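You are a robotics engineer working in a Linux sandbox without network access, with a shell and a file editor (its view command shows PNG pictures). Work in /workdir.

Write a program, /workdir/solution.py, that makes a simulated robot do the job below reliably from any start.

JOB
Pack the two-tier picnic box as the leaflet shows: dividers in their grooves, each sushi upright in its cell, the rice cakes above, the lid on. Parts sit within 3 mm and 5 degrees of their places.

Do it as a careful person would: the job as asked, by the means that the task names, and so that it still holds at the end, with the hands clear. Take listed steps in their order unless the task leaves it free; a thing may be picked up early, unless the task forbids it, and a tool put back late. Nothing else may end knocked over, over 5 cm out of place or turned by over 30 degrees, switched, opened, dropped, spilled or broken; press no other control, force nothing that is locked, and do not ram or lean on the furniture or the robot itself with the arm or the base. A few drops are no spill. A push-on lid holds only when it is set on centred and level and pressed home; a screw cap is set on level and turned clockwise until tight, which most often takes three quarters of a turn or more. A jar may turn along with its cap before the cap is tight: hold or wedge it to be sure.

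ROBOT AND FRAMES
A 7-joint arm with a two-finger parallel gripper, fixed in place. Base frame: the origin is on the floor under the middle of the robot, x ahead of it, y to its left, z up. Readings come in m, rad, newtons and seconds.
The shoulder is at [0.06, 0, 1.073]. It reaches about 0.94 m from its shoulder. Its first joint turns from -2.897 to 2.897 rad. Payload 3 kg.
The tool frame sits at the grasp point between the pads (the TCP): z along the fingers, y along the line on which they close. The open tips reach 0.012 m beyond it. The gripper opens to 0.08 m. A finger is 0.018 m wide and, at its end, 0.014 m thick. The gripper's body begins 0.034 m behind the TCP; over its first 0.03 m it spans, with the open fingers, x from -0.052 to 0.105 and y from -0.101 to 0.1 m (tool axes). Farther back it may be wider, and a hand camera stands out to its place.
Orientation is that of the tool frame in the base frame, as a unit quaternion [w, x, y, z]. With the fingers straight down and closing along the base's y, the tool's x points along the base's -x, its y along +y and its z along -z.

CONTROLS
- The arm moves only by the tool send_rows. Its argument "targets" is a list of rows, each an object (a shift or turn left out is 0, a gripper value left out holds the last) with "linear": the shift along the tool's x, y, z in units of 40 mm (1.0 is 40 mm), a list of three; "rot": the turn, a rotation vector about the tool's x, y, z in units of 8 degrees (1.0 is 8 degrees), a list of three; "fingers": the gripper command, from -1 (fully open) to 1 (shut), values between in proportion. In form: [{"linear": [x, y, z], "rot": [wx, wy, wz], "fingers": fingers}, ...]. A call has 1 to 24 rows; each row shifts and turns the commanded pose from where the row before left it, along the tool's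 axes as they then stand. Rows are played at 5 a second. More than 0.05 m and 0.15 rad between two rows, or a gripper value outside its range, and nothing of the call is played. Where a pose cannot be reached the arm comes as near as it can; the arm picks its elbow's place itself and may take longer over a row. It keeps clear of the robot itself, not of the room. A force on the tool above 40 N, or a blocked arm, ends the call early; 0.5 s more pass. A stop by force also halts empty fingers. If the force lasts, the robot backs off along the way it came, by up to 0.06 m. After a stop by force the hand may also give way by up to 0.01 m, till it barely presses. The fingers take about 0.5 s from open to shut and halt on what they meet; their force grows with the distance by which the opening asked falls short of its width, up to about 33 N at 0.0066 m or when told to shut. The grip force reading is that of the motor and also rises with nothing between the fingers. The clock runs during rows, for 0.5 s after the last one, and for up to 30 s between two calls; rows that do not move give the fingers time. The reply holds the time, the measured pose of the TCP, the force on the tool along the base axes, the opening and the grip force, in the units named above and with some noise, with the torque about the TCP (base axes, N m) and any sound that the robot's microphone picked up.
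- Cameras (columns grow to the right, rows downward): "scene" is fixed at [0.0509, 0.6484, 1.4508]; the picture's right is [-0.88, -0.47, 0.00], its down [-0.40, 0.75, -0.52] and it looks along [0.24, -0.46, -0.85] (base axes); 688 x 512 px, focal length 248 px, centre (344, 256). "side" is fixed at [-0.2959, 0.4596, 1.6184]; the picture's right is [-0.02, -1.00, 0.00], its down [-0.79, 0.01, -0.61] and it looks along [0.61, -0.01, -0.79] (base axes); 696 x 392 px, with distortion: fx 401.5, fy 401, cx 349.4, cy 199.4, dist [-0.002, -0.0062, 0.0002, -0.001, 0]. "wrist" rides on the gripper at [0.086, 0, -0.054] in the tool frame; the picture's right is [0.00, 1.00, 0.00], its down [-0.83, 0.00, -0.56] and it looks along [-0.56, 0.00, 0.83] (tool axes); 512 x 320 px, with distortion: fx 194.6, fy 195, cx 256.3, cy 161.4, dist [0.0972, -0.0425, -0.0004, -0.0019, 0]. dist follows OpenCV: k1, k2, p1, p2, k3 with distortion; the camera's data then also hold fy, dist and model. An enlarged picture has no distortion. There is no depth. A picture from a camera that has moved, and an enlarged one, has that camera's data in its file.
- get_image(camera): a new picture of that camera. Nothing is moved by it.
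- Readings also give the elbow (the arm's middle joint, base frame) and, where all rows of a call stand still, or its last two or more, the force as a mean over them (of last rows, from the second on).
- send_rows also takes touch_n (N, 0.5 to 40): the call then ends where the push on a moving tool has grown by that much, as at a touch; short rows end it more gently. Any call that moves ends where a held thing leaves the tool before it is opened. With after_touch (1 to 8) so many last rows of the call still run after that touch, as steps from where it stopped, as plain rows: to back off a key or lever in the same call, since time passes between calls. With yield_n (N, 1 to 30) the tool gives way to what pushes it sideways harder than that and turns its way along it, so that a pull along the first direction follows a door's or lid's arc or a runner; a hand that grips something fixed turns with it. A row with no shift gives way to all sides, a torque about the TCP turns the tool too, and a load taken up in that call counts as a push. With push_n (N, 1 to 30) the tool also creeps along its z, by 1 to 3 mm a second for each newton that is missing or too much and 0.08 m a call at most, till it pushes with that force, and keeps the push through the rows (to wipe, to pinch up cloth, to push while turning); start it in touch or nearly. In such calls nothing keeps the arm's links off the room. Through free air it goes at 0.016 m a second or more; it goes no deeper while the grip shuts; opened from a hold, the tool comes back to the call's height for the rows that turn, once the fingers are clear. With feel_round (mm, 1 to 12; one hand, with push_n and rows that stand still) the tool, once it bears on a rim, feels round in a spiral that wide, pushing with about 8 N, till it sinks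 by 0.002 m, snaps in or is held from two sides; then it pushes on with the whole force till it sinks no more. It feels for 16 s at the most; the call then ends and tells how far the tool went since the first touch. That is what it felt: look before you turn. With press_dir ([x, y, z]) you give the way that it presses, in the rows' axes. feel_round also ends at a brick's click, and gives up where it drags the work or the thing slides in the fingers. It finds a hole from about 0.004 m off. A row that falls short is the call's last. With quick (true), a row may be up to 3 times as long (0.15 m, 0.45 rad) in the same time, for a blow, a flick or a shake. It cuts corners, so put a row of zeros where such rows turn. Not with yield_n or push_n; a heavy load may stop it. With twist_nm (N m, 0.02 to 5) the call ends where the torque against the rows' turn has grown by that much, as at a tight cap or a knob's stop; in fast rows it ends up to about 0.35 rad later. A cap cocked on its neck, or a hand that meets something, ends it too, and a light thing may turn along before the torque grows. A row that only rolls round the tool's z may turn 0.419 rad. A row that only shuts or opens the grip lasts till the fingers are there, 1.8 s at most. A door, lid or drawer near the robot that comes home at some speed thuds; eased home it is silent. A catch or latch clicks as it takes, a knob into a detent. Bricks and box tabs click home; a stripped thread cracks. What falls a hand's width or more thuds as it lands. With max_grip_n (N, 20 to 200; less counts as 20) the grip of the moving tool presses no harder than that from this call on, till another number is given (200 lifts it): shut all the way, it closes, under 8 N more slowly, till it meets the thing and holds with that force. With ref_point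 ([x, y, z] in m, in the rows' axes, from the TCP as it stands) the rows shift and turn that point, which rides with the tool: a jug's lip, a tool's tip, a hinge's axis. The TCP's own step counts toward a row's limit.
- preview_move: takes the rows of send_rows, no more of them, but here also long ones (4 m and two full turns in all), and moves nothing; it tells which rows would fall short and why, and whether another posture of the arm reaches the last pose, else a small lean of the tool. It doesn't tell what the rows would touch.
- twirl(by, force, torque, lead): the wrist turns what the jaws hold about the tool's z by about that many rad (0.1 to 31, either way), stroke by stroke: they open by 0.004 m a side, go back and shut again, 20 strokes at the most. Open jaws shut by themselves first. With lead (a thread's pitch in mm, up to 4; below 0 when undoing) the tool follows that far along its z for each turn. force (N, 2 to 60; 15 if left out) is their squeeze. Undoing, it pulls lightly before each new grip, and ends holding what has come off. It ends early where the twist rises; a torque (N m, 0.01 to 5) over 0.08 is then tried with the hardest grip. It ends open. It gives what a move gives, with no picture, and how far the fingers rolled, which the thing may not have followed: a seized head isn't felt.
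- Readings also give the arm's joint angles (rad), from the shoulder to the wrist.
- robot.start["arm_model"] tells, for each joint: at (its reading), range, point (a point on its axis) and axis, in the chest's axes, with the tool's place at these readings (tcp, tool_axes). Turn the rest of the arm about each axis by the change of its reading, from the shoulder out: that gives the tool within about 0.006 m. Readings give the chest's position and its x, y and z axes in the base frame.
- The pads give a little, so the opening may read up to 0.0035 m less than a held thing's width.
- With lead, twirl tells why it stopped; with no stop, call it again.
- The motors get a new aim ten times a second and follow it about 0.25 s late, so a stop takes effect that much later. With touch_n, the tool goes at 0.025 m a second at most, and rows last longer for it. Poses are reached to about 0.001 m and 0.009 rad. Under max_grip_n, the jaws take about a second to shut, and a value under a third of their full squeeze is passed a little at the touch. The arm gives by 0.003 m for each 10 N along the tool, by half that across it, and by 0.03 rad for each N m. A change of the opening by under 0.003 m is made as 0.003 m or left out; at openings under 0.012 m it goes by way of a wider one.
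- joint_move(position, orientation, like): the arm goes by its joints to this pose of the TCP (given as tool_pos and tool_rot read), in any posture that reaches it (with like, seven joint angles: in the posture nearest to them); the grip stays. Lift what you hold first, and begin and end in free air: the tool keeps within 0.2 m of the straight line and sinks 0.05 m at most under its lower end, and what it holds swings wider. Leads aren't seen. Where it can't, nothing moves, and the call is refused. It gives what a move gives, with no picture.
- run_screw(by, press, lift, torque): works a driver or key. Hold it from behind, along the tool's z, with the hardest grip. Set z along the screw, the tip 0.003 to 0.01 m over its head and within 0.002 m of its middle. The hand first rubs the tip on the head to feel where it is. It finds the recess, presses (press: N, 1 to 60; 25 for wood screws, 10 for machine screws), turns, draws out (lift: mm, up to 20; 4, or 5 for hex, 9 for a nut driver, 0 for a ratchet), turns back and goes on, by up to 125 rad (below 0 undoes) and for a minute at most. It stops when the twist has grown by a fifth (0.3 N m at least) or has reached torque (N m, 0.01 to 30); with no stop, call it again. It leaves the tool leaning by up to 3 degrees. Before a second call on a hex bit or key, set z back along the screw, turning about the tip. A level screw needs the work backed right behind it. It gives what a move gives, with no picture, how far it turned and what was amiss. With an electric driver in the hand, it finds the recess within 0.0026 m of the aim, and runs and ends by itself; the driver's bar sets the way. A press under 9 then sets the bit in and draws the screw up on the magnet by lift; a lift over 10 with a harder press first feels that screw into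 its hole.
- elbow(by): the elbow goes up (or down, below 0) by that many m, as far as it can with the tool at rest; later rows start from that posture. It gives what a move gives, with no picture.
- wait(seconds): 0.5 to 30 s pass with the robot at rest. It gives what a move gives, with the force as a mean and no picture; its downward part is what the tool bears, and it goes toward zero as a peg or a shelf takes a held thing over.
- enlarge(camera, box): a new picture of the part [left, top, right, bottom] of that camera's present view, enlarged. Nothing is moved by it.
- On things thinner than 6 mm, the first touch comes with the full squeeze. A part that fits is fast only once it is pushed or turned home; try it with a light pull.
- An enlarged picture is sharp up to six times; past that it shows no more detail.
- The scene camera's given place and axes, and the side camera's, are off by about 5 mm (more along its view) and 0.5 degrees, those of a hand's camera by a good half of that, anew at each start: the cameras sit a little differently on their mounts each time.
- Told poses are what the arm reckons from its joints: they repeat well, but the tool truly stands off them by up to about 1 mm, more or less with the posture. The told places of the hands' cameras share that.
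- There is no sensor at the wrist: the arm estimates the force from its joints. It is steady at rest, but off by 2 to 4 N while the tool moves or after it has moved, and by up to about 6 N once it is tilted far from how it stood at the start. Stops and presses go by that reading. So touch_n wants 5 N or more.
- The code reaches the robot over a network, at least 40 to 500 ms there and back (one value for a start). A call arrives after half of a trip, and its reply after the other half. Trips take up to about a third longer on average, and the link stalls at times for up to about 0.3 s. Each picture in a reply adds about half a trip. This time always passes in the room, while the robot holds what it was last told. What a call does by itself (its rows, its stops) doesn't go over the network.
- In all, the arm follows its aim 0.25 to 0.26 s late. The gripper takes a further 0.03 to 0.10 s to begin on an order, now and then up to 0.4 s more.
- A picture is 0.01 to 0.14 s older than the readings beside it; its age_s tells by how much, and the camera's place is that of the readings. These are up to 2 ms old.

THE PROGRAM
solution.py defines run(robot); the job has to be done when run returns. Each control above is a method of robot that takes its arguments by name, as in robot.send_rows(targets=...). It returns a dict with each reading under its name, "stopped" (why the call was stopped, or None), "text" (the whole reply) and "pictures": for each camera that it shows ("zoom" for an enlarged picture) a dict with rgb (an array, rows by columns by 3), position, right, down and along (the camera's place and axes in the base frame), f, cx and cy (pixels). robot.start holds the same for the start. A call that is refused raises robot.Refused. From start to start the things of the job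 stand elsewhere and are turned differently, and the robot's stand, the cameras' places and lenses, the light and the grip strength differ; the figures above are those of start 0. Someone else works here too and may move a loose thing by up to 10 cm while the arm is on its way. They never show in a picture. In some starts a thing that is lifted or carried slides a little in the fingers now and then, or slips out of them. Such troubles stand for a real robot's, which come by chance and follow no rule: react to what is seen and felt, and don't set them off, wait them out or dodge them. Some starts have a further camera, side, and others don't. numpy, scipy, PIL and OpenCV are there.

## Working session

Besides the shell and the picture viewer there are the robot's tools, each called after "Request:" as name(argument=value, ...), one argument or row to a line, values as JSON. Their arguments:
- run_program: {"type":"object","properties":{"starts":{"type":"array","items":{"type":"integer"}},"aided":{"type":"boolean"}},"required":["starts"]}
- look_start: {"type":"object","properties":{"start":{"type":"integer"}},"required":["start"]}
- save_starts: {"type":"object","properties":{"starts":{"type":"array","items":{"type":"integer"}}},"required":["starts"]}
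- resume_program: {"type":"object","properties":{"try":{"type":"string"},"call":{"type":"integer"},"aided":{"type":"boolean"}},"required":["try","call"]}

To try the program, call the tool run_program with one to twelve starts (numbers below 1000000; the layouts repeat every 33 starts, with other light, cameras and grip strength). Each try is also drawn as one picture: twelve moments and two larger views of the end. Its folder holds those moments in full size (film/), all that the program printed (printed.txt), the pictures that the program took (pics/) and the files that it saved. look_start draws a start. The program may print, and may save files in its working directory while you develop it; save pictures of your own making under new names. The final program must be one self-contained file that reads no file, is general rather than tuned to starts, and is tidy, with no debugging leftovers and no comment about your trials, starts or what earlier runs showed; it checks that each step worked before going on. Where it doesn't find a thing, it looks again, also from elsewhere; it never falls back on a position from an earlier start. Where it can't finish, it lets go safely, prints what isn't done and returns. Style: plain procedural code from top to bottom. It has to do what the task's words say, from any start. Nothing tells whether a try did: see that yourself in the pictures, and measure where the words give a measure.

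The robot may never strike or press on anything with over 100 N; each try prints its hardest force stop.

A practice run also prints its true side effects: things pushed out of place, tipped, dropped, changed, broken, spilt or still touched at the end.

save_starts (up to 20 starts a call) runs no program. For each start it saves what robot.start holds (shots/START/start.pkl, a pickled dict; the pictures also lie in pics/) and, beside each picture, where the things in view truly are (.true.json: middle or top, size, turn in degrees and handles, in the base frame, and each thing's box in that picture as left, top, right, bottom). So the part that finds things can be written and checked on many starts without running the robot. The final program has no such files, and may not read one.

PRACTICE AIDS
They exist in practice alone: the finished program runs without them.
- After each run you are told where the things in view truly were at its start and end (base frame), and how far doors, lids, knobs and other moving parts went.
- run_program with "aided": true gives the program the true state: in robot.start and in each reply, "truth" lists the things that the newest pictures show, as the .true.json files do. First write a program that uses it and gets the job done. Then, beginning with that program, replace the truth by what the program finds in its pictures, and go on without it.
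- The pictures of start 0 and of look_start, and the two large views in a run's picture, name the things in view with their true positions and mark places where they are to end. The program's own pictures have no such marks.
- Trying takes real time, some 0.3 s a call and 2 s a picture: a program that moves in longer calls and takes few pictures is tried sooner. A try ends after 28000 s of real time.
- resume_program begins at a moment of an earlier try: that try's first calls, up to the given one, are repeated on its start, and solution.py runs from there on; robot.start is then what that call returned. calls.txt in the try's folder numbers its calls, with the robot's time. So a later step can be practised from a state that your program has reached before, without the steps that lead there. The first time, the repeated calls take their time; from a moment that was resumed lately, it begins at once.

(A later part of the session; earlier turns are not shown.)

```bash
cd /workdir && wc -l dev/p*.py && cat dev/p1.py dev/p2.py
```

```text
  206 dev/p1.py
  266 dev/p2.py
  182 dev/p3.py
  125 dev/p4.py
  229 dev/p5.py
  303 dev/p6.py
  392 dev/p7.py
 1703 total
"""Packs the two-tier picnic box in the order of its leaflet, guided by the wrist camera."""
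from dataclasses import dataclass
from itertools import combinations, product
from types import SimpleNamespace

import cv2
import numpy as np
from scipy.ndimage import binary_closing, gaussian_filter1d, label, map_coordinates, minimum_filter1d
from scipy.signal import find_peaks
from scipy.spatial.transform import Rotation

MM = 0.001
DEG = np.pi / 180
UP = np.array([0.0, 0.0, 1.0])

# The arm and the hand.
DOWN = np.diag([-1.0, 1.0, -1.0])
WRIST_BACK, WRIST_ASIDE, WRIST_RADIUS = 0.207, 0.088, 0.068
WRIST_NEAR, WRIST_FAR = 0.225, 0.711
TWIST_MIN, TWIST_MAX = -102 * DEG, 192 * DEG
FULL_OPENING = 0.08

# What is known of the robot and the table at present.
now = SimpleNamespace()


class Trouble(Exception):
    """A step has not worked."""


# ---------------------------------------------------------------- geometry

def turn(vector):
    return Rotation.from_rotvec(vector).as_matrix()


def turn_vector(matrix):
    return Rotation.from_matrix(matrix).as_rotvec()


def spin(angle):
    c, s = np.cos(angle), np.sin(angle)
    return np.array([[c, -s, 0.0], [s, c, 0.0], [0.0, 0.0, 1.0]])


def unit(vector):
    return vector / np.maximum(np.linalg.norm(vector, axis=-1, keepdims=True), 1e-12)


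def length(vector):
    return float(np.linalg.norm(vector))


def bearing(vector):
    return float(np.arctan2(vector[1], vector[0]))


def wrap(angle, period=2 * np.pi):
    return (angle + period / 2) % period - period / 2


def angle_between(a, b):
    return float(np.arctan2(length(np.cross(a, b)), np.dot(a, b)))


def shortest_turn(a, b):
    """The turn vector that takes the direction a to the direction b."""
    return unit(np.cross(a, b) + [1e-12, 0, 0]) * angle_between(a, b)


def pose(position, rotation):
    matrix = np.eye(4)
    matrix[:3, :3], matrix[:3, 3] = rotation, position
    return matrix


def apply(matrix, points):
    return np.asarray(points, float) @ matrix[:3, :3].T + matrix[:3, 3]


def inverse(matrix):
    return pose(-matrix[:3, :3].T @ matrix[:3, 3], matrix[:3, :3].T)


def raised(matrix, height):
    return pose(matrix[:3, 3] + height * UP, matrix[:3, :3])


def nudged(matrix, change):
    """A pose shifted and turned along its own axes by six numbers."""
    return matrix @ pose(change[:3], turn(change[3:6]))


def hand(heading, lean=0.0):
    """Fingers down, the camera looking toward heading; a lean points the fingers that way too."""
    return spin(heading) @ DOWN @ turn([0.0, -lean, 0.0])


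# ---------------------------------------------------------------- moving the arm

def keep(reply):
    """Note the readings of a reply and return why its call was stopped, if it was."""
    w, x, y, z = reply['tool_rot']
    now.tool = pose(reply['tool_pos'], Rotation.from_quat([x, y, z, w]).as_matrix())
    now.opening, now.squeeze = reply['opening'], reply['gripper_force']
    now.force, now.joints = np.array(reply['ft_force']), np.array(reply['joint angles'])
    return reply['stopped']


def hand_boxes(opening):
    """The hand as boxes (low and high corner), mirrored in the tool's y; the first four are a finger."""
    gap = opening / 2 / MM
    return np.array([
        [[-9, gap, -6], [9, gap + 14, 12]],
        [[-10.5, gap, -13], [10.5, gap + 17.5, -6]],
        [[-10.5, gap, -18], [10.5, gap + 21, -13]],
        [[-10.5, gap, -34], [10.5, gap + 24.5, -18]],
        [[-32, -102, -105], [32, 102, -34]],
        [[-53, -18, -100], [0, 18, -48]],
        [[0, -17, -80], [106, 17, -35]],
        [[-50, -50, -270], [50, 50, -100]]]) * MM


def wrist_state(tools):
    """For tool poses: the wrist's distance from the shoulder, the hand's twist, and the wrist's place."""
    x, z = tools[..., :3, 0], tools[..., :3, 2]
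    out = tools[..., :3, 3] - WRIST_BACK * z - now.shoulder
    aside = unit(out - z * np.sum(out * z, -1, keepdims=True))
    twist = np.arctan2(np.sum(np.cross(aside, x) * z, -1), -np.sum(aside * x, -1))
    middle = (TWIST_MIN + TWIST_MAX) / 2
    wrist = out - WRIST_ASIDE * aside
    return np.linalg.norm(wrist, axis=-1), middle + wrap(twist - middle), now.shoulder + wrist


def within_reach(tool):
    """The pose, moved toward or away from the robot as far as the arm needs."""
    tool = tool.copy()
    for _ in range(4):
        distance = wrist_state(tool)[0]
        excess = distance - np.clip(distance, WRIST_NEAR, WRIST_FAR)
        tool[:2, 3] -= 1.05 * excess * unit((tool[:3, 3] - now.shoulder)[:2])
    return tool


def line(start, end, step=0.045):
    """Poses from start to end, a row apart; the hand turns the way that its last joint allows."""
    tilts, headings = [], []
    for tool in (start, end):
        tilts.append(shortest_turn(-UP, tool[:3, 2]))
        heading = bearing(-turn(-tilts[-1]) @ tool[:3, 0])
        nearly = bearing(tool[:3, 3] - now.shoulder) + wrist_state(tool)[1]
        headings.append(nearly + wrap(heading - nearly))
    swing = abs(headings[1] - headings[0]) + length(tilts[1] - tilts[0])
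    count = max(1, int(np.ceil(max(length(end[:3, 3] - start[:3, 3]) / step, swing / 0.14))))
    shares = np.arange(1, count + 1) / count
    if count > 1:
        shares = np.r_[0.4 / count, 0.4 / count + shares * (1 - 0.8 / count), 1.0]
    return [pose(start[:3, 3] + s * (end[:3, 3] - start[:3, 3]),
                 turn(tilts[0] + s * (tilts[1] - tilts[0]))
                 @ hand(headings[0] + s * (headings[1] - headings[0]))) for s in shares]


def finger_command(opening):
    return float(np.clip(1 - 2 * opening / FULL_OPENING, -1, 1))


def follow(tools, opening=None, **options):
    """Send the tool through these poses. Returns why it stopped early, or None."""
    rows, last = [], now.tool
    for tool in tools:
        change = inverse(last) @ tool
        shift, swing = change[:3, 3], turn_vector(change[:3, :3])
        parts = max(1, int(np.ceil(max(length(shift) / 0.049, length(swing) / 0.148))))
        for done in range(parts):
            along = turn(-swing * done / parts) @ shift / parts
            rows.append({'linear': (along / 0.04).tolist(), 'rot': (swing / parts / (8 * DEG)).tolist()})
        last = tool
    if opening is not None:
        rows[0]['fingers'] = finger_command(opening)
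    for first in range(0, len(rows), 24):
        stopped = keep(now.robot.send_rows(targets=rows[first:first + 24], **options))
        if stopped:
            return stopped
    return None


def miss(tool):
    """How far the tool is from a pose, in m and in rad."""
    change = inverse(now.tool) @ tool
    return length(change[:3, 3]), length(turn_vector(change[:3, :3]))


def settle(tool, near=0.5 * MM, square=0.5 * DEG, tries=3):
    """Correct what the joints' friction leaves of a move."""
    for _ in range(tries):
        distance, angle = miss(tool)
        if distance < near and angle < square:
            break
        stopped = follow(line(now.tool, tool, 0.02))
        if stopped:
            return stopped
    return None


def set_opening(opening):
    return keep(now.robot.send_rows(targets=[{'fingers': finger_command(opening)}]))


# ---------------------------------------------------------------- pictures

# Ranges of hue (degrees, with the width of their soft ends), saturation and brightness; the table is
# a neutral grey of brightness 1.
COLOURS = {
    'red': ((-4, 13, 5), (0.5, 2), (0.1, 9)),
    'tuna': ((-28, 13, 6), (0.42, 2), (0.1, 9)),
    'salmon': ((12, 28, 6), (0.48, 2), (0.25, 9)),
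    'egg': ((38.5, 62, 7), (0.57, 2), (0.25, 9)),
    'gold': ((39, 62, 6), (0.34, 2), (0.12, 9)),
    'wood': ((22, 62, 5), (0.22, 2), (0.15, 9)),
    'pink': ((-66, -7, 8), (0.15, 0.5), (0.55, 9)),
    'green': ((66, 140, 12), (0.2, 2), (0.2, 9)),
    'plum': ((-80, -20, 10), (0.24, 2), (0.15, 1.2)),
    'white': ((-200, 400, 1), (-1, 0.22), (0.5, 9)),
    'black': ((-200, 400, 1), (-1, 0.6), (-1, 0.33)),
}


def balance(raws):
    """Gains that turn the pale table in these pictures into a grey of brightness 1."""
    colours = np.vstack([raw['rgb'][::3, ::3].reshape(-1, 3) for raw in raws]).astype(float)
    most, least = colours.max(1), colours.min(1)
    pale = colours[(most > 60) & (most < 245) & (most - least < 0.36 * most)]
    if len(pale) < 100:
        return np.full(3, 1 / 130)
    return 1 / (np.median(pale / pale.mean(1, keepdims=True), 0) * np.median(pale.mean(1)))


def told_pose(raw):
    axes = np.column_stack([raw['right'], raw['down'], raw['along']])
    return pose(raw['position'], Rotation.from_matrix(axes).as_matrix())


def develop(raw, gains, on_hand):
    rgb = cv2.GaussianBlur((raw['rgb'] * gains).astype(np.float32), (0, 0), 0.7)
    picture = SimpleNamespace(
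        rgb=rgb, hsv=cv2.cvtColor(rgb, cv2.COLOR_RGB2HSV), told=told_pose(raw), on_hand=on_hand,
        focal=np.array([raw['f'], raw.get('fy', raw['f'])]), centre=np.array([raw['cx'], raw['cy']]) - 0.5,
        dist=np.array(raw.get('dist', np.zeros(5)), float), size=np.array(rgb.shape[1::-1]),
        tool=now.tool, opening=now.opening, open_view=np.ones(rgb.shape[:2], np.uint8), maps={})
    if on_hand:
        mask_fingers(picture, now.tool)
    return picture


def mask_fingers(picture, tool):
    for side, (low, high) in product((1, -1), hand_boxes(now.opening)[:4]):
        cover(picture, apply(tool, corners(low, high) * [1, side, 1]), picture.open_view, 0)


def corners(low, high):
    return np.array([[x, y, z] for x in (low[0], high[0]) for y in (low[1], high[1]) for z in (low[2], high[2])])


def camera(picture):
    return picture.told @ now.correction if picture.on_hand else picture.told


def project(picture, points, eye=None):
    """Pixel places and depths of points."""
    local = apply(inverse(camera(picture) if eye is None else eye), points)
    depth = np.maximum(local[..., 2], 1e-3)
    x, y = local[..., 0] / depth, local[..., 1] / depth
    k1, k2, p1, p2, k3 = picture.dist
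    r2 = np.minimum(x * x + y * y, 2.6)
    gain = 1 + r2 * (k1 + r2 * (k2 + r2 * k3))
    if p1 or p2:
        x, y = np.clip(x, -3, 3), np.clip(y, -3, 3)
    flat = np.stack([x * gain + 2 * p1 * x * y + p2 * (r2 + 2 * x * x),
                     y * gain + 2 * p2 * x * y + p1 * (r2 + 2 * y * y)], -1)
    return flat * picture.focal + picture.centre, depth


def rays(picture, spots):
    flat = (np.asarray(spots, float).reshape(-1, 1, 2) - picture.centre) / picture.focal
    flat = cv2.undistortPoints(flat, np.eye(3), picture.dist).reshape(-1, 2)
    return unit(np.c_[flat, np.ones(len(flat))] @ camera(picture)[:3, :3].T)


def onto_level(picture, spots, height):
    """Where the rays through these pixels meet a level plane."""
    origin, ways = camera(picture)[:3, 3], rays(picture, spots)
    return origin + ways * (height - origin[2]) / np.minimum(ways[:, 2:], -0.05)


def cover(picture, points, mask, value):
    """Paint the convex outline of some points into a mask."""
    spots = np.clip(project(picture, points)[0], -4000, 4000)
    cv2.fillConvexPoly(mask, cv2.convexHull(np.round(spots).astype(np.int32)), value)


def sample(image, spots):
    return map_coordinates(image, [spots[..., 1], spots[..., 0]], order=1)


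def in_view(picture, points):
    return sample(picture.open_view, project(picture, points)[0]) > 0


def likeness(picture, colour):
    """A map, from 0 to 1, of how well each pixel matches a colour."""
    if colour not in picture.maps:
        if colour == 'redness':
            value = 1.5 * (picture.rgb[..., 0] - picture.rgb[..., 1])
        elif colour == 'yellowness':
            value = 3 * (picture.rgb[..., 1] - picture.rgb[..., 2])
        elif colour == 'blueness':
            value = 5 * (picture.rgb[..., 2] - picture.rgb[..., 1]) / (picture.rgb[..., 0] + 0.15)
        elif colour == 'darkness':
            value = -0.8 * np.log(picture.hsv[..., 2] + 0.2)
        else:
            hue, saturation, brightness = COLOURS[colour]
            value = 1.0
            for channel, (low, high, soft) in (((picture.hsv[..., 0] + 120) % 360 - 120, hue),
                                               (picture.hsv[..., 1], (*saturation, 0.14)),
                                               (picture.hsv[..., 2], (*brightness, 0.12))):
                value = value * np.clip(np.minimum(channel - low, high - channel) / soft + 0.5, 0, 1)
        picture.maps[colour] = value.astype(np.float32)
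    return picture.maps[colour]


def blobs(picture, mask, least=12):
    """Outlines of the patches of a mask, each with whether it is wholly in view."""
    clear = cv2.erode(picture.open_view, np.ones((3, 3), np.uint8), borderValue=0)
    found = cv2.findContours(mask.astype(np.uint8) & picture.open_view, cv2.RETR_EXTERNAL, cv2.CHAIN_APPROX_NONE)[0]
    return [(c[:, 0], clear[c[:, 0, 1], c[:, 0, 0]].all()) for c in found if cv2.contourArea(c) >= least]


def take(points=None):
    """A wrist picture; with points, enlarged to show just them."""
    box = None
    if points is not None:
        spots = project(now.lens, points, now.tool @ now.mount @ now.correction)[0]
        low, high = np.maximum(spots.min(0), 0), np.minimum(spots.max(0), now.lens.size)
        half = now.lens.size * max(np.max((high - low) / now.lens.size), 1 / 6) / 2
        if np.all(high > low) and half[0] < 0.43 * now.lens.size[0]:
            middle = np.clip((low + high) / 2, half, now.lens.size - half)
            box = np.r_[middle - half, middle + half].astype(int).tolist()
    reply = now.robot.enlarge(camera='wrist', box=box) if box else now.robot.get_image(camera='wrist')
    raw = reply['pictures']['zoom' if box else 'wrist']
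    now.tool = told_pose(raw) @ inverse(now.mount)
    return develop(raw, now.gains, True)


# ---------------------------------------------------------------- fitting models to edges

def edge(start, end, colour, spacing=4 * MM):
    """A straight model edge; seen from the camera, the colour lies to its left."""
    start, end = np.asarray(start, float), np.asarray(end, float)
    count = max(2, round(length(end - start) / spacing))
    shares = (np.arange(count)[:, None] + 0.5) / count
    return start + shares * (end - start), np.tile(unit(end - start), (count, 1)), colour


def circle(radius, height, colour=None, count=40):
    angles = np.arange(count) * 2 * np.pi / count
    c, s = np.cos(angles), np.sin(angles)
    return np.c_[radius * c, radius * s, np.full(count, height)], np.c_[-s, c, 0 * c], colour


def rectangle(half, height, colour, spacing=4 * MM):
    ring = [[half[0] * x, half[1] * y, height] for x, y in ((1, -1), (1, 1), (-1, 1), (-1, -1))]
    return [edge(ring[i - 1], ring[i], colour, spacing) for i in range(4)]


def silhouette(body, eye, colour, spacing=2 * MM):
    """The outline of a convex body, given by points, as seen from the eye."""
    view = turn(shortest_turn(body.mean(0) - eye, UP))
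    local = (body - eye) @ view.T
    flat = (local[:, :2] / np.maximum(local[:, 2:], 1e-3)).astype(np.float32)
    ring = body[cv2.convexHull(flat, clockwise=True, returnPoints=False)[:, 0]]
    ring = np.vstack([ring, ring[:1]])
    walked = np.r_[0, np.cumsum(np.linalg.norm(np.diff(ring, axis=0), axis=1))]
    stops = np.arange(spacing / 2, walked[-1], spacing)
    behind, points, ahead = (np.column_stack([np.interp(stops + step, walked, axis) for axis in ring.T])
                             for step in (-0.2 * MM, 0, 0.2 * MM))
    return points, unit(ahead - behind), colour


def part(edges, chosen):
    return edges[0][chosen], edges[1][chosen], edges[2]


def trace(picture, points, tangents, colour, reach):
    """Search across model edges for where a colour begins.

    Returns the places found, the unit normals, which of them count, and which could be seen at all."""
    spots, depth = project(picture, points)
    along = unit(project(picture, points + 0.2 * MM * tangents)[0] - spots)
    inward = along[:, ::-1] * [1, -1]
    width = np.clip(reach * picture.focal[0] / np.median(depth), 2, 70)
    steps = np.arange(-np.ceil(width) - 3, np.ceil(width) + 3.1, 0.5)
    grid = (spots[:, None, None] + steps[None, :, None, None] * inward[:, None, None]
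            + np.array([-1.5, 0, 1.5])[None, None, :, None] * along[:, None, None])
    profile = sample(likeness(picture, colour), grid).mean(2)
    shown = minimum_filter1d(sample(picture.open_view, grid[:, :, 1]), 11, axis=1) > 0
    rise = (gaussian_filter1d(profile, 2.0, axis=1, order=1) * shown)[:, 4:-4]
    before, peak, after, steps = rise[:, :-2], rise[:, 1:-1], rise[:, 2:], steps[5:-5]
    merit = peak * (peak >= np.maximum(before, after)) * (1 - 0.4 * (steps / width) ** 2)
    best = np.arange(len(points)), merit.argmax(1)
    offset = steps + 0.25 * (before - after) / np.minimum(before - 2 * peak + after, -1e-9)
    good, visible = merit[best] > 0.016, shown[:, len(shown[0]) // 2]
    return spots + np.where(good, offset[best], 0)[:, None] * inward, inward, good & visible, visible


def pad_edges(picture):
    """The outline of the dark finger pads, in the base frame."""
    gap, edges = picture.opening / 2 / MM, []
    for side in (1, -1):
        left, right = sorted([side * (gap + 2), side * (gap + 8)])
        flank = [[8.45, side * (gap + 9.55), -4], [8.45, side * (gap + 9.55), 7]][::side]
        for ends in ([[8.45, right, 9.65], [8.45, left, 9.65]], [[-8.45, left, -5.6], [-8.45, right, -5.6]], flank):
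            edges.append(edge(*apply(picture.tool, np.array(ends) * MM), 'darkness', 0.25 * MM))
    return edges


def match_edges(picture, edges, place, reach):
    """Trace a model's edges. Returns the matches, and how many points could be seen at all."""
    matches, possible = [], 0
    for colour in {colour for points, _, colour in edges if len(points)}:
        points, tangents = (np.vstack([e[i] for e in edges if e[2] == colour]) for i in (0, 1))
        found, inward, good, visible = trace(picture, apply(place, points), tangents @ place[:3, :3].T, colour, reach)
        matches.append((picture, points[good], found[good], inward[good]))
        possible += visible.sum()
    return matches, possible


def fit(pictures, model, start, spread, reaches, pads=()):
    """Move a model from a starting pose till its edges lie on those in the pictures.

    model(eye) lists the edges as seen from a place in the model's own frame; spread says how far each
    of the pose's six numbers may stray. With pictures of the finger pads, the camera's seat on the hand
    is fitted too. Returns the pose and the share of the edges that match."""
    spread = np.maximum(np.r_[spread, [4 * MM] * 3 + [0.6 * DEG] * 3 if pads else []], 1e-7)
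    change, correction, share = np.zeros(len(spread)), now.correction, 0.0

    def errors(change):
        place, parts = nudged(start, change), []
        for picture, points, found, inward in matches:
            eye = picture.told @ nudged(correction, change[6:]) if pads else None
            fixed = any(picture is other for other in pads)
            spots, depth = project(picture, points if fixed else apply(place, points), eye)
            parts.append(np.sum((spots - found) * inward, 1) * depth / picture.focal[0])
        return np.concatenate(parts)

    for reach in reaches:
        place = nudged(start, change)
        traced = [match_edges(picture, model(apply(inverse(place), camera(picture)[:3, 3])), place, reach)
                  for picture in pictures]
        traced += [match_edges(picture, pad_edges(picture), np.eye(4), min(reach, 5 * MM)) for picture in pads]
        matches = [match for found, _ in traced for match in found]
        if sum(len(match[1]) for match in matches) < 8:
            return place, 0.0
        for _ in range(3):
            error = errors(change)
            slopes = np.column_stack([(errors(change + 1e-5 * step) - error) / 1e-5 for step in np.eye(len(change))])
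            weights = 1 / (1 + (error / max(reach / 4, 0.3 * MM)) ** 2) / MM ** 2
            change = change - np.linalg.solve(slopes.T @ (weights[:, None] * slopes) + np.diag(spread ** -2),
                                              slopes.T @ (weights * error) + change / spread ** 2)
        if pads:
            now.correction = nudged(correction, change[6:])
        share = np.sum(np.abs(errors(change)) < max(reaches[-1] / 2, 0.7 * MM)) / sum(count for _, count in traced)
    return nudged(start, change), share
```

```bash
cd /workdir && cat dev/p3.py dev/p4.py
```

```text
# ---------------------------------------------------------------- the tiers

TIER_HALF, TIER_INNER_HALF = np.array([95, 83]) * MM, np.array([90, 78]) * MM
TIER_RED_HALF = np.array([90.7, 78.95]) * MM
TIER_HEIGHT, TIER_RED_TOP, TIER_FLOOR, TIER_PITCH = 50 * MM, 49.5 * MM, 8 * MM, 47 * MM
RIB_TOP, LONG_GROOVE, SHORT_GROOVE = 32 * MM, 26 * MM, 30 * MM
LEVEL = np.array([30 * MM, 30 * MM, 30 * MM, 0, 0, 20 * DEG])


def tier_edges(eye):
    return rectangle(TIER_RED_HALF, TIER_RED_TOP, 'redness')


def spot_tiers(picture):
    """Rough poses of open tiers: red level rectangles, their distance told by their size."""
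    origin, places = camera(picture)[:3, 3], []
    mask = cv2.morphologyEx((likeness(picture, 'red') > 0.5).astype(np.uint8), cv2.MORPH_OPEN, np.ones((3, 3)))
    for outline, whole in blobs(picture, mask, 300):
        flat = (onto_level(picture, outline, origin[2] - 1) - origin)[:, :2].astype(np.float32)
        middle, sides, angle = cv2.minAreaRect(flat)
        scale = np.sqrt(4 * TIER_RED_HALF.prod() / (sides[0] * sides[1]))
        filled = cv2.contourArea(flat) / (sides[0] * sides[1])
        if filled > 0.85 and 1.04 < max(sides) / min(sides) < 1.28 and scale < 1.1:
            foot = origin + scale * np.r_[middle, -1] - TIER_RED_TOP * UP
            place = pose(foot, spin(angle * DEG + (sides[1] > sides[0]) * np.pi / 2))
            place, share = fit([picture], tier_edges, place, LEVEL, np.array([8, 4, 2]) * MM * max(1, scale / 0.3))
            if share > 0.7:
                places.append(place)
    return places


def grooves(picture, place):
    """Above zero where the walls of a tier show the lower tier's grooves rather than the upper's."""
    eye, contrasts = apply(inverse(place), camera(picture)[:3, 3]), {True: [], False: []}
    for axis, side in ((0, 1), (0, -1), (1, 1), (1, -1)):
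        if side * eye[axis] < TIER_INNER_HALF[axis] - 0.04:
            for along in np.array([-1, 0, 1]) * (LONG_GROOVE, SHORT_GROOVE)[axis]:
                points = np.full((25, 3), 24 * MM)
                points[:, axis] = side * (TIER_INNER_HALF[axis] - MM)
                points[:, 1 - axis] = along + np.linspace(-9, 9, 25) * MM
                points = apply(place, points)
                if in_view(picture, points).all():
                    shade = np.log(sample(picture.rgb[..., 0], project(picture, points)[0]) + 0.05)
                    contrasts[bool(along)].append(np.ptp(shade - gaussian_filter1d(shade, 6)))
    return np.mean(contrasts[True] or [0]) - np.mean(contrasts[False] or [0])


# ---------------------------------------------------------------- the lid, the dividers and the leaflet

LID_TOP, HANDLE_TOP = 10 * MM, 28 * MM
HANDLE_HALF = np.array([30, 7]) * MM
DIVIDER_LENGTH = {'long': 179 * MM, 'short': 155 * MM, 'plain': 155 * MM}
DIVIDER_HEIGHT, DIVIDER_THICKNESS, RACK_FLOOR = 23.6 * MM, 3.5 * MM, 4 * MM
LEAFLET_SIZE = np.array([420, 297]) * MM


def slab(half, low, high):
    return corners([*-np.asarray(half), low], [*half, high])


def bevelled(half, low, high, cut):
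    return np.vstack([slab(half, low, high - cut), slab(half - cut, low, high)])


def lid_edges(eye):
    return [silhouette(bevelled(TIER_HALF - 0.5 * MM, 4.7 * MM, LID_TOP, 2.2 * MM), eye, 'darkness', 4 * MM),
            silhouette(bevelled(HANDLE_HALF, 10.7 * MM, HANDLE_TOP, 1.5 * MM), eye, 'redness', 1.5 * MM)]


def spot_lids(picture, foot):
    """Poses of lids that stand at this height: a red handle on a dark plate."""
    places = []
    for outline, whole in blobs(picture, likeness(picture, 'red') > 0.5, 25):
        flat = onto_level(picture, outline, foot + 21 * MM)[:, :2].astype(np.float32)
        middle, sides, angle = cv2.minAreaRect(flat)
        if whole and 45 * MM < max(sides) < 90 * MM and 8 * MM < min(sides) < 45 * MM:
            start = pose([*middle, foot], spin(angle * DEG + (sides[1] > sides[0]) * np.pi / 2))
            if sample(likeness(picture, 'black'), project(picture, apply(start, circle(0.05, LID_TOP)[0]))[0]).mean() > 0.4:
                tries = [fit([picture], lid_edges, nudged(start, [0, 0, 0, 0, 0, twist * DEG]), LEVEL * [1, 1, 0, 1, 1, 1],
                             np.array([14, 8, 4, 2]) * MM) for twist in (0, -12, 12)]
                place, share = max(tries, key=lambda result: result[1])
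                if share > 0.6:
                    places.append(place)
    return places


def divider_body(kind):
    half, cut = DIVIDER_LENGTH[kind] / 2, 2 * MM
    return np.vstack([slab([half, DIVIDER_THICKNESS / 2], cut, DIVIDER_HEIGHT - cut),
                      slab([half - cut, DIVIDER_THICKNESS / 2], 0, DIVIDER_HEIGHT)])


def divider_model(kind):
    return lambda eye: [silhouette(divider_body(kind), eye, 'yellowness', 1.2 * MM)]


def spot_rack(picture):
    """The middle and direction of the largest group of golden strips, with its area; or None."""
    step, height = 2 * MM, now.table + 22 * MM
    grid = np.mgrid[-0.45:0.45:step, -0.45:0.45:step].transpose(1, 2, 0) + picture.tool[:2, 3]
    spots = project(picture, np.dstack([grid, np.full(grid.shape[:2], height)]))[0]
    gold = sample(likeness(picture, 'gold') * (picture.hsv[..., 1] > 0.48) * picture.open_view, spots)
    groups = cv2.morphologyEx((gold > 0.5).astype(np.uint8), cv2.MORPH_CLOSE, np.ones((11, 11)))
    best = None
    for outline in cv2.findContours(groups, cv2.RETR_EXTERNAL, cv2.CHAIN_APPROX_NONE)[0]:
        inside = cv2.drawContours(np.zeros_like(groups), [outline], 0, 1, -1) > 0
        area, sides = inside.sum() * step ** 2, np.array(cv2.minAreaRect(outline)[1]) * step
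        if area > 0.002 and 0.13 < sides.max() < 0.28:
            across = np.gradient(cv2.GaussianBlur(gold, (0, 0), 1))
            stripes = (across[0] + 1j * across[1])[inside] ** 2
            merit = abs(stripes.sum())
            if merit > 0.4 * np.abs(stripes).sum() and (best is None or merit > best[0]):
                best = merit, pose([*grid[inside].mean(0), now.table + RACK_FLOOR], spin(np.angle(stripes.sum()) / 2 + np.pi / 2))
    return best


def yellow_at(picture, place, x, y, z):
    """How yellow a picture is at points given in a pose's frame."""
    points = apply(place, np.stack(np.broadcast_arrays(x, y, z), -1))
    return sample(likeness(picture, 'yellowness'), project(picture, points)[0])


def spot_dividers(picture, rack):
    """The dividers that stand side by side around this pose, as (long or short, pose)."""
    steps, found = np.arange(-120, 121) * MM, []
    tops = yellow_at(picture, rack, steps, steps[:, None], DIVIDER_HEIGHT)
    across = gaussian_filter1d(np.median(tops[:, 70:-70], 1), 1.5)
    for row in find_peaks(across, distance=18, prominence=0.3 * np.ptp(across))[0]:
        along = tops[row - 1:row + 2].max(0)
        golden = label(binary_closing(along > 0.6 * np.median(along[70:-70]), np.ones(9)))[0]
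        strip = steps[golden == golden[len(steps) // 2]]
        kind = min(('long', 'short'), key=lambda kind: abs(DIVIDER_LENGTH[kind] - np.ptp(strip)))
        place, share = fit([picture], divider_model(kind), nudged(rack, [strip.mean(), steps[row], 0, 0, 0, 0]),
                           [10 * MM, 10 * MM, 0, 0, 0, 5 * DEG], np.array([5, 3, 1.5]) * MM)
        if share > 0.4 and abs(DIVIDER_LENGTH[kind] - np.ptp(strip)) < 10 * MM:
            found.append((kind, place))
    return found


def notches(picture, place):
    """From 0 to about 1: how plainly a short divider's side shows the notches in its lower edge."""
    sides, face = np.array([-1, 1]), np.sign(apply(inverse(place), camera(picture)[:3, 3])[1]) * DIVIDER_THICKNESS / 2
    shade = yellow_at(picture, place, sides * (LONG_GROOVE + np.arange(-9, 10)[:, None] * MM), face, 5 * MM)
    return 1 - np.mean(shade[5:-5].min(0) / np.maximum(np.median(shade, 0), 0.05))


def spot_leaflet(pictures):
    """Points all over the leaflet, from the print that several pictures share; or None."""
    finder, marks, points = cv2.SIFT_create(contrastThreshold=0.02), [], []
    for picture in pictures:
        grey = np.clip(picture.rgb.mean(2) * 150, 0, 255).astype(np.uint8)
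        keys, looks = finder.detectAndCompute(grey, picture.open_view)
        if len(keys) > 2:
            marks.append((camera(picture)[:3, 3], rays(picture, [key.pt for key in keys]), looks))
    for (a, ways_a, looks_a), (b, ways_b, looks_b) in combinations(marks, 2):
        for first, second in cv2.BFMatcher().knnMatch(looks_a, looks_b, k=2):
            way_a, way_b = ways_a[first.queryIdx], ways_b[first.trainIdx]
            if first.distance < 0.85 * second.distance and way_a @ way_b < 0.99:
                s, t = np.linalg.lstsq(np.column_stack([way_a, -way_b]), b - a, rcond=None)[0]
                point = a + s * way_a
                if length(point - b - t * way_b) < 3 * MM and 0.1 < s < 0.7 and 0.02 < point[2] - now.table < 0.3:
                    points.append(point)
    points, best, chance = np.array(points), [], np.random.default_rng(0)
    for _ in range(600 if len(points) > 10 else 0):
        a, b, c = points[chance.choice(len(points), 3, replace=False)]
        normal = unit(np.cross(b - a, c - a))
        near = points[np.abs((points - a) @ normal) < 3 * MM]
        if 0.2 < abs(normal[2]) < 0.75 and len(near) > len(best):
            best = near
    if len(best) < 12:
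        return None
    middle = best.mean(0)
    normal = np.linalg.svd(best - middle)[2][2]
    across = unit(np.cross(UP, normal))
    upward = unit(UP - normal * normal[2])
    foot = middle - upward * (middle[2] - now.table) / upward[2]
    seen = np.clip((best - foot) @ across, -LEAFLET_SIZE[0], LEAFLET_SIZE[0])
    sides = min(seen.max() - LEAFLET_SIZE[0], seen.min()), max(seen.min() + LEAFLET_SIZE[0], seen.max())
    u, v = np.meshgrid(np.arange(*sides, 8 * MM), np.arange(0, LEAFLET_SIZE[1] + 12 * MM, 8 * MM))
    return foot + u.reshape(-1, 1) * across + v.reshape(-1, 1) * upward


# ---------------------------------------------------------------- the food

# Each kind: the colour that shows from above, the radius of that patch, and the shape.
FOOD = {
    'tuna': ('tuna', 15.5 * MM, 'dome'), 'salmon': ('salmon', 15.5 * MM, 'dome'), 'egg': ('egg', 15.5 * MM, 'dome'),
    'cucumber': ('green', 8.5 * MM, 'roll'), 'plum': ('plum', 9.2 * MM, 'roll'),
    'pink': ('pink', 20 * MM, 'cake'), 'green': ('green', 20 * MM, 'cake'),
}

# Each shape: its profile as (height, radius) in mm, and the height at which its colour begins.
SHAPES = {
    'dome': ([(0, 10), (4.2, 15.4), (11, 16.3), (13.6, 16.7), (16, 17), (19.5, 16), (22.5, 14.1), (25.3, 10.9),
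              (27.2, 7.2), (28.2, 3)], 13.6),
    'roll': ([(0, 16), (1, 17), (26.6, 17), (27.6, 16)], 27.6),
    'cake': ([(0, 16), (6, 20), (13, 22.3), (16.7, 21.2), (26.8, 14.5), (29.2, 9.3), (30, 1)], 13),
}
PACKED_COLOURS = {'tuna': 'blueness', 'egg': 'yellowness'}     # against the red tier and its golden dividers
ROLL_RICE = 15.4 * MM
FOOD_MIDDLE = 14 * MM * UP
BODIES = {shape: np.vstack([circle(r * MM, z * MM)[0] for z, r in profile]) for shape, (profile, _) in SHAPES.items()}


def food_model(kind, packed=False):
    colour, radius, shape = FOOD[kind]
    colour = PACKED_COLOURS.get(kind, colour) if packed else colour
    profile, waist = np.array(SHAPES[shape][0]) * MM, SHAPES[shape][1] * MM

    def edges(eye):
        outline = silhouette(BODIES[shape], eye, 'darkness' if shape == 'roll' else colour)
        if shape == 'roll':
            face = [circle(radius, waist, colour), circle(ROLL_RICE, waist, 'white')]
            flanks = (outline[0][:, 2] > 3 * MM) & (outline[0][:, 2] < waist - 3 * MM)
            return [part(outline, flanks)] + (face if unit(eye - waist * UP)[2] > 0.2 else [])
        belt = circle(np.interp(waist, *profile.T), waist, colour, 50)
        facing = np.sum(unit(belt[0] * [1, 1, 0]) * unit(eye - belt[0]), 1) > 0.08
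        found = [part(outline, outline[0][:, 2] > waist + 0.3 * MM), part(belt, facing)]
        if shape == 'dome' and unit(eye - profile[-1, 0] * UP)[2] > 0.3:
            points, tangents, _ = circle(*profile[-1, ::-1], count=20)
            found.append((points, -tangents, colour))
        return found

    return edges


def squashed_model(kind, width):
    """The model of a piece of food that is squeezed to this width along its y axis."""
    scale, edges = np.array([1, min(1, width / np.ptp(BODIES[FOOD[kind][2]][:, 1])), 1]), food_model(kind)
    return lambda eye: [(points * scale, unit(ways * scale), colour) for points, ways, colour in edges(eye / scale)]


def spot_food(picture):
    """Round patches of the foods' colours and sizes, as (kind, rough middle, merit)."""
    origin, found = camera(picture)[:3, 3], []
    ring = circle(1.0, 0.0, count=20)[0]
    for kind, (colour, radius, shape) in FOOD.items():
        match = likeness(picture, colour)
        mask = np.zeros_like(picture.open_view)
        cv2.drawContours(mask, [outline for outline, _ in blobs(picture, match > 0.5, 8)], -1, 1, -1)
        depth = cv2.distanceTransform(mask, cv2.DIST_L2, 5)
        rows, columns = np.nonzero((depth >= cv2.dilate(depth, np.ones((7, 7)))) & (depth > 1.5))
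        if not len(rows):
            continue
        height = now.table + (31 if shape == 'roll' else 23) * MM
        for middle, room in zip(onto_level(picture, np.c_[columns, rows], height), depth[rows, columns]):
            way = middle - origin
            if not 0.4 < room * project(picture, middle)[1] / picture.focal[0] / radius < 1.6 or length(way) > 0.55:
                continue
            around = ring if shape == 'roll' else ring @ turn(shortest_turn(UP, -way)).T

            def share(image, *sizes):
                spots = project(picture, middle + radius * np.vstack([around * size for size in sizes]))[0]
                shown = sample(picture.open_view, spots) > 0
                return sample(image, spots)[shown].mean() if shown.mean() > 0.6 else np.nan

            for _ in range(3):
                points = middle + radius * np.vstack([around * size for size in (0.7, 1.0, 1.2)])
                weights = sample(match, project(picture, points)[0]) + 1e-3
                middle = onto_level(picture, project(picture, weights @ points / weights.sum())[0], height)[0]
            merit = share(match, 0.45, 0.7) - share(match, 1.4, 1.6)
            if shape == 'roll':
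                merit *= min(1, 2 * share(likeness(picture, 'white'), 1.4))
            elif kind in ('egg', 'tuna'):
                merit -= max(0, share(likeness(picture, 'black'), 1.2, 1.4) - 0.5)
            if merit > 0.5:
                found.append((kind, middle, merit))
    found.sort(key=lambda item: -item[2])
    return [item for i, item in enumerate(found)
            if all(length((item[1] - other[1])[:2]) > 22 * MM for other in found[:i])]


def overlap(picture, kind, place):
    """How well the coloured patch that a piece of food would show covers the one in the picture."""
    colour, radius, shape = FOOD[kind]
    body, waist = BODIES[shape], SHAPES[shape][1] * MM
    expected, near = np.zeros_like(picture.open_view), np.zeros_like(picture.open_view)
    cover(picture, apply(place, circle(radius, waist)[0] if shape == 'roll' else body[body[:, 2] >= waist]), expected, 1)
    if apply(inverse(place), camera(picture)[:3, 3])[2] < waist:
        cover(picture, apply(place, body[body[:, 2] <= waist]), expected, 0)
    cover(picture, apply(place, 1.25 * (body - FOOD_MIDDLE) + FOOD_MIDDLE), near, 1)
    seen = (likeness(picture, colour) > 0.5) & (near & picture.open_view > 0)
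    expected = expected & picture.open_view > 0
    return np.sum(seen & expected), np.sum(seen | expected)


def fit_food(kind, pictures, middle):
    """The pose of a piece of food near this point, however it lies, and how well it matches."""
    model, results = food_model(kind), []

    def attempt(middle, tilt, spread, bonus):
        start = pose(middle - turn(tilt) @ FOOD_MIDDLE, turn(tilt))
        place, share = fit(pictures, model, start, [20 * MM] * 3 + [spread] * 2 + [0], np.array([9, 6, 3, 2, 1]) * MM)
        both, either = np.sum([overlap(picture, kind, place) for picture in pictures], 0)
        results.append((0.3 * share + 0.7 * both / max(either, 1) + bonus, place))

    attempt(middle, np.zeros(3), 0, 0.035)
    middle = apply(results[0][1], FOOD_MIDDLE) if results[0][0] > 0.5 else middle
    for tilt, count in ((0, 1), (35, 5), (80, 6), (125, 6)):
        for heading in np.arange(count) * 2 * np.pi / count:
            attempt(middle, spin(heading)[:, 0] * tilt * DEG, 40 * DEG, 0.0)
        merit, place = max(results, key=lambda result: result[0])
        if merit > 0.9:
            break
    return place, merit
```

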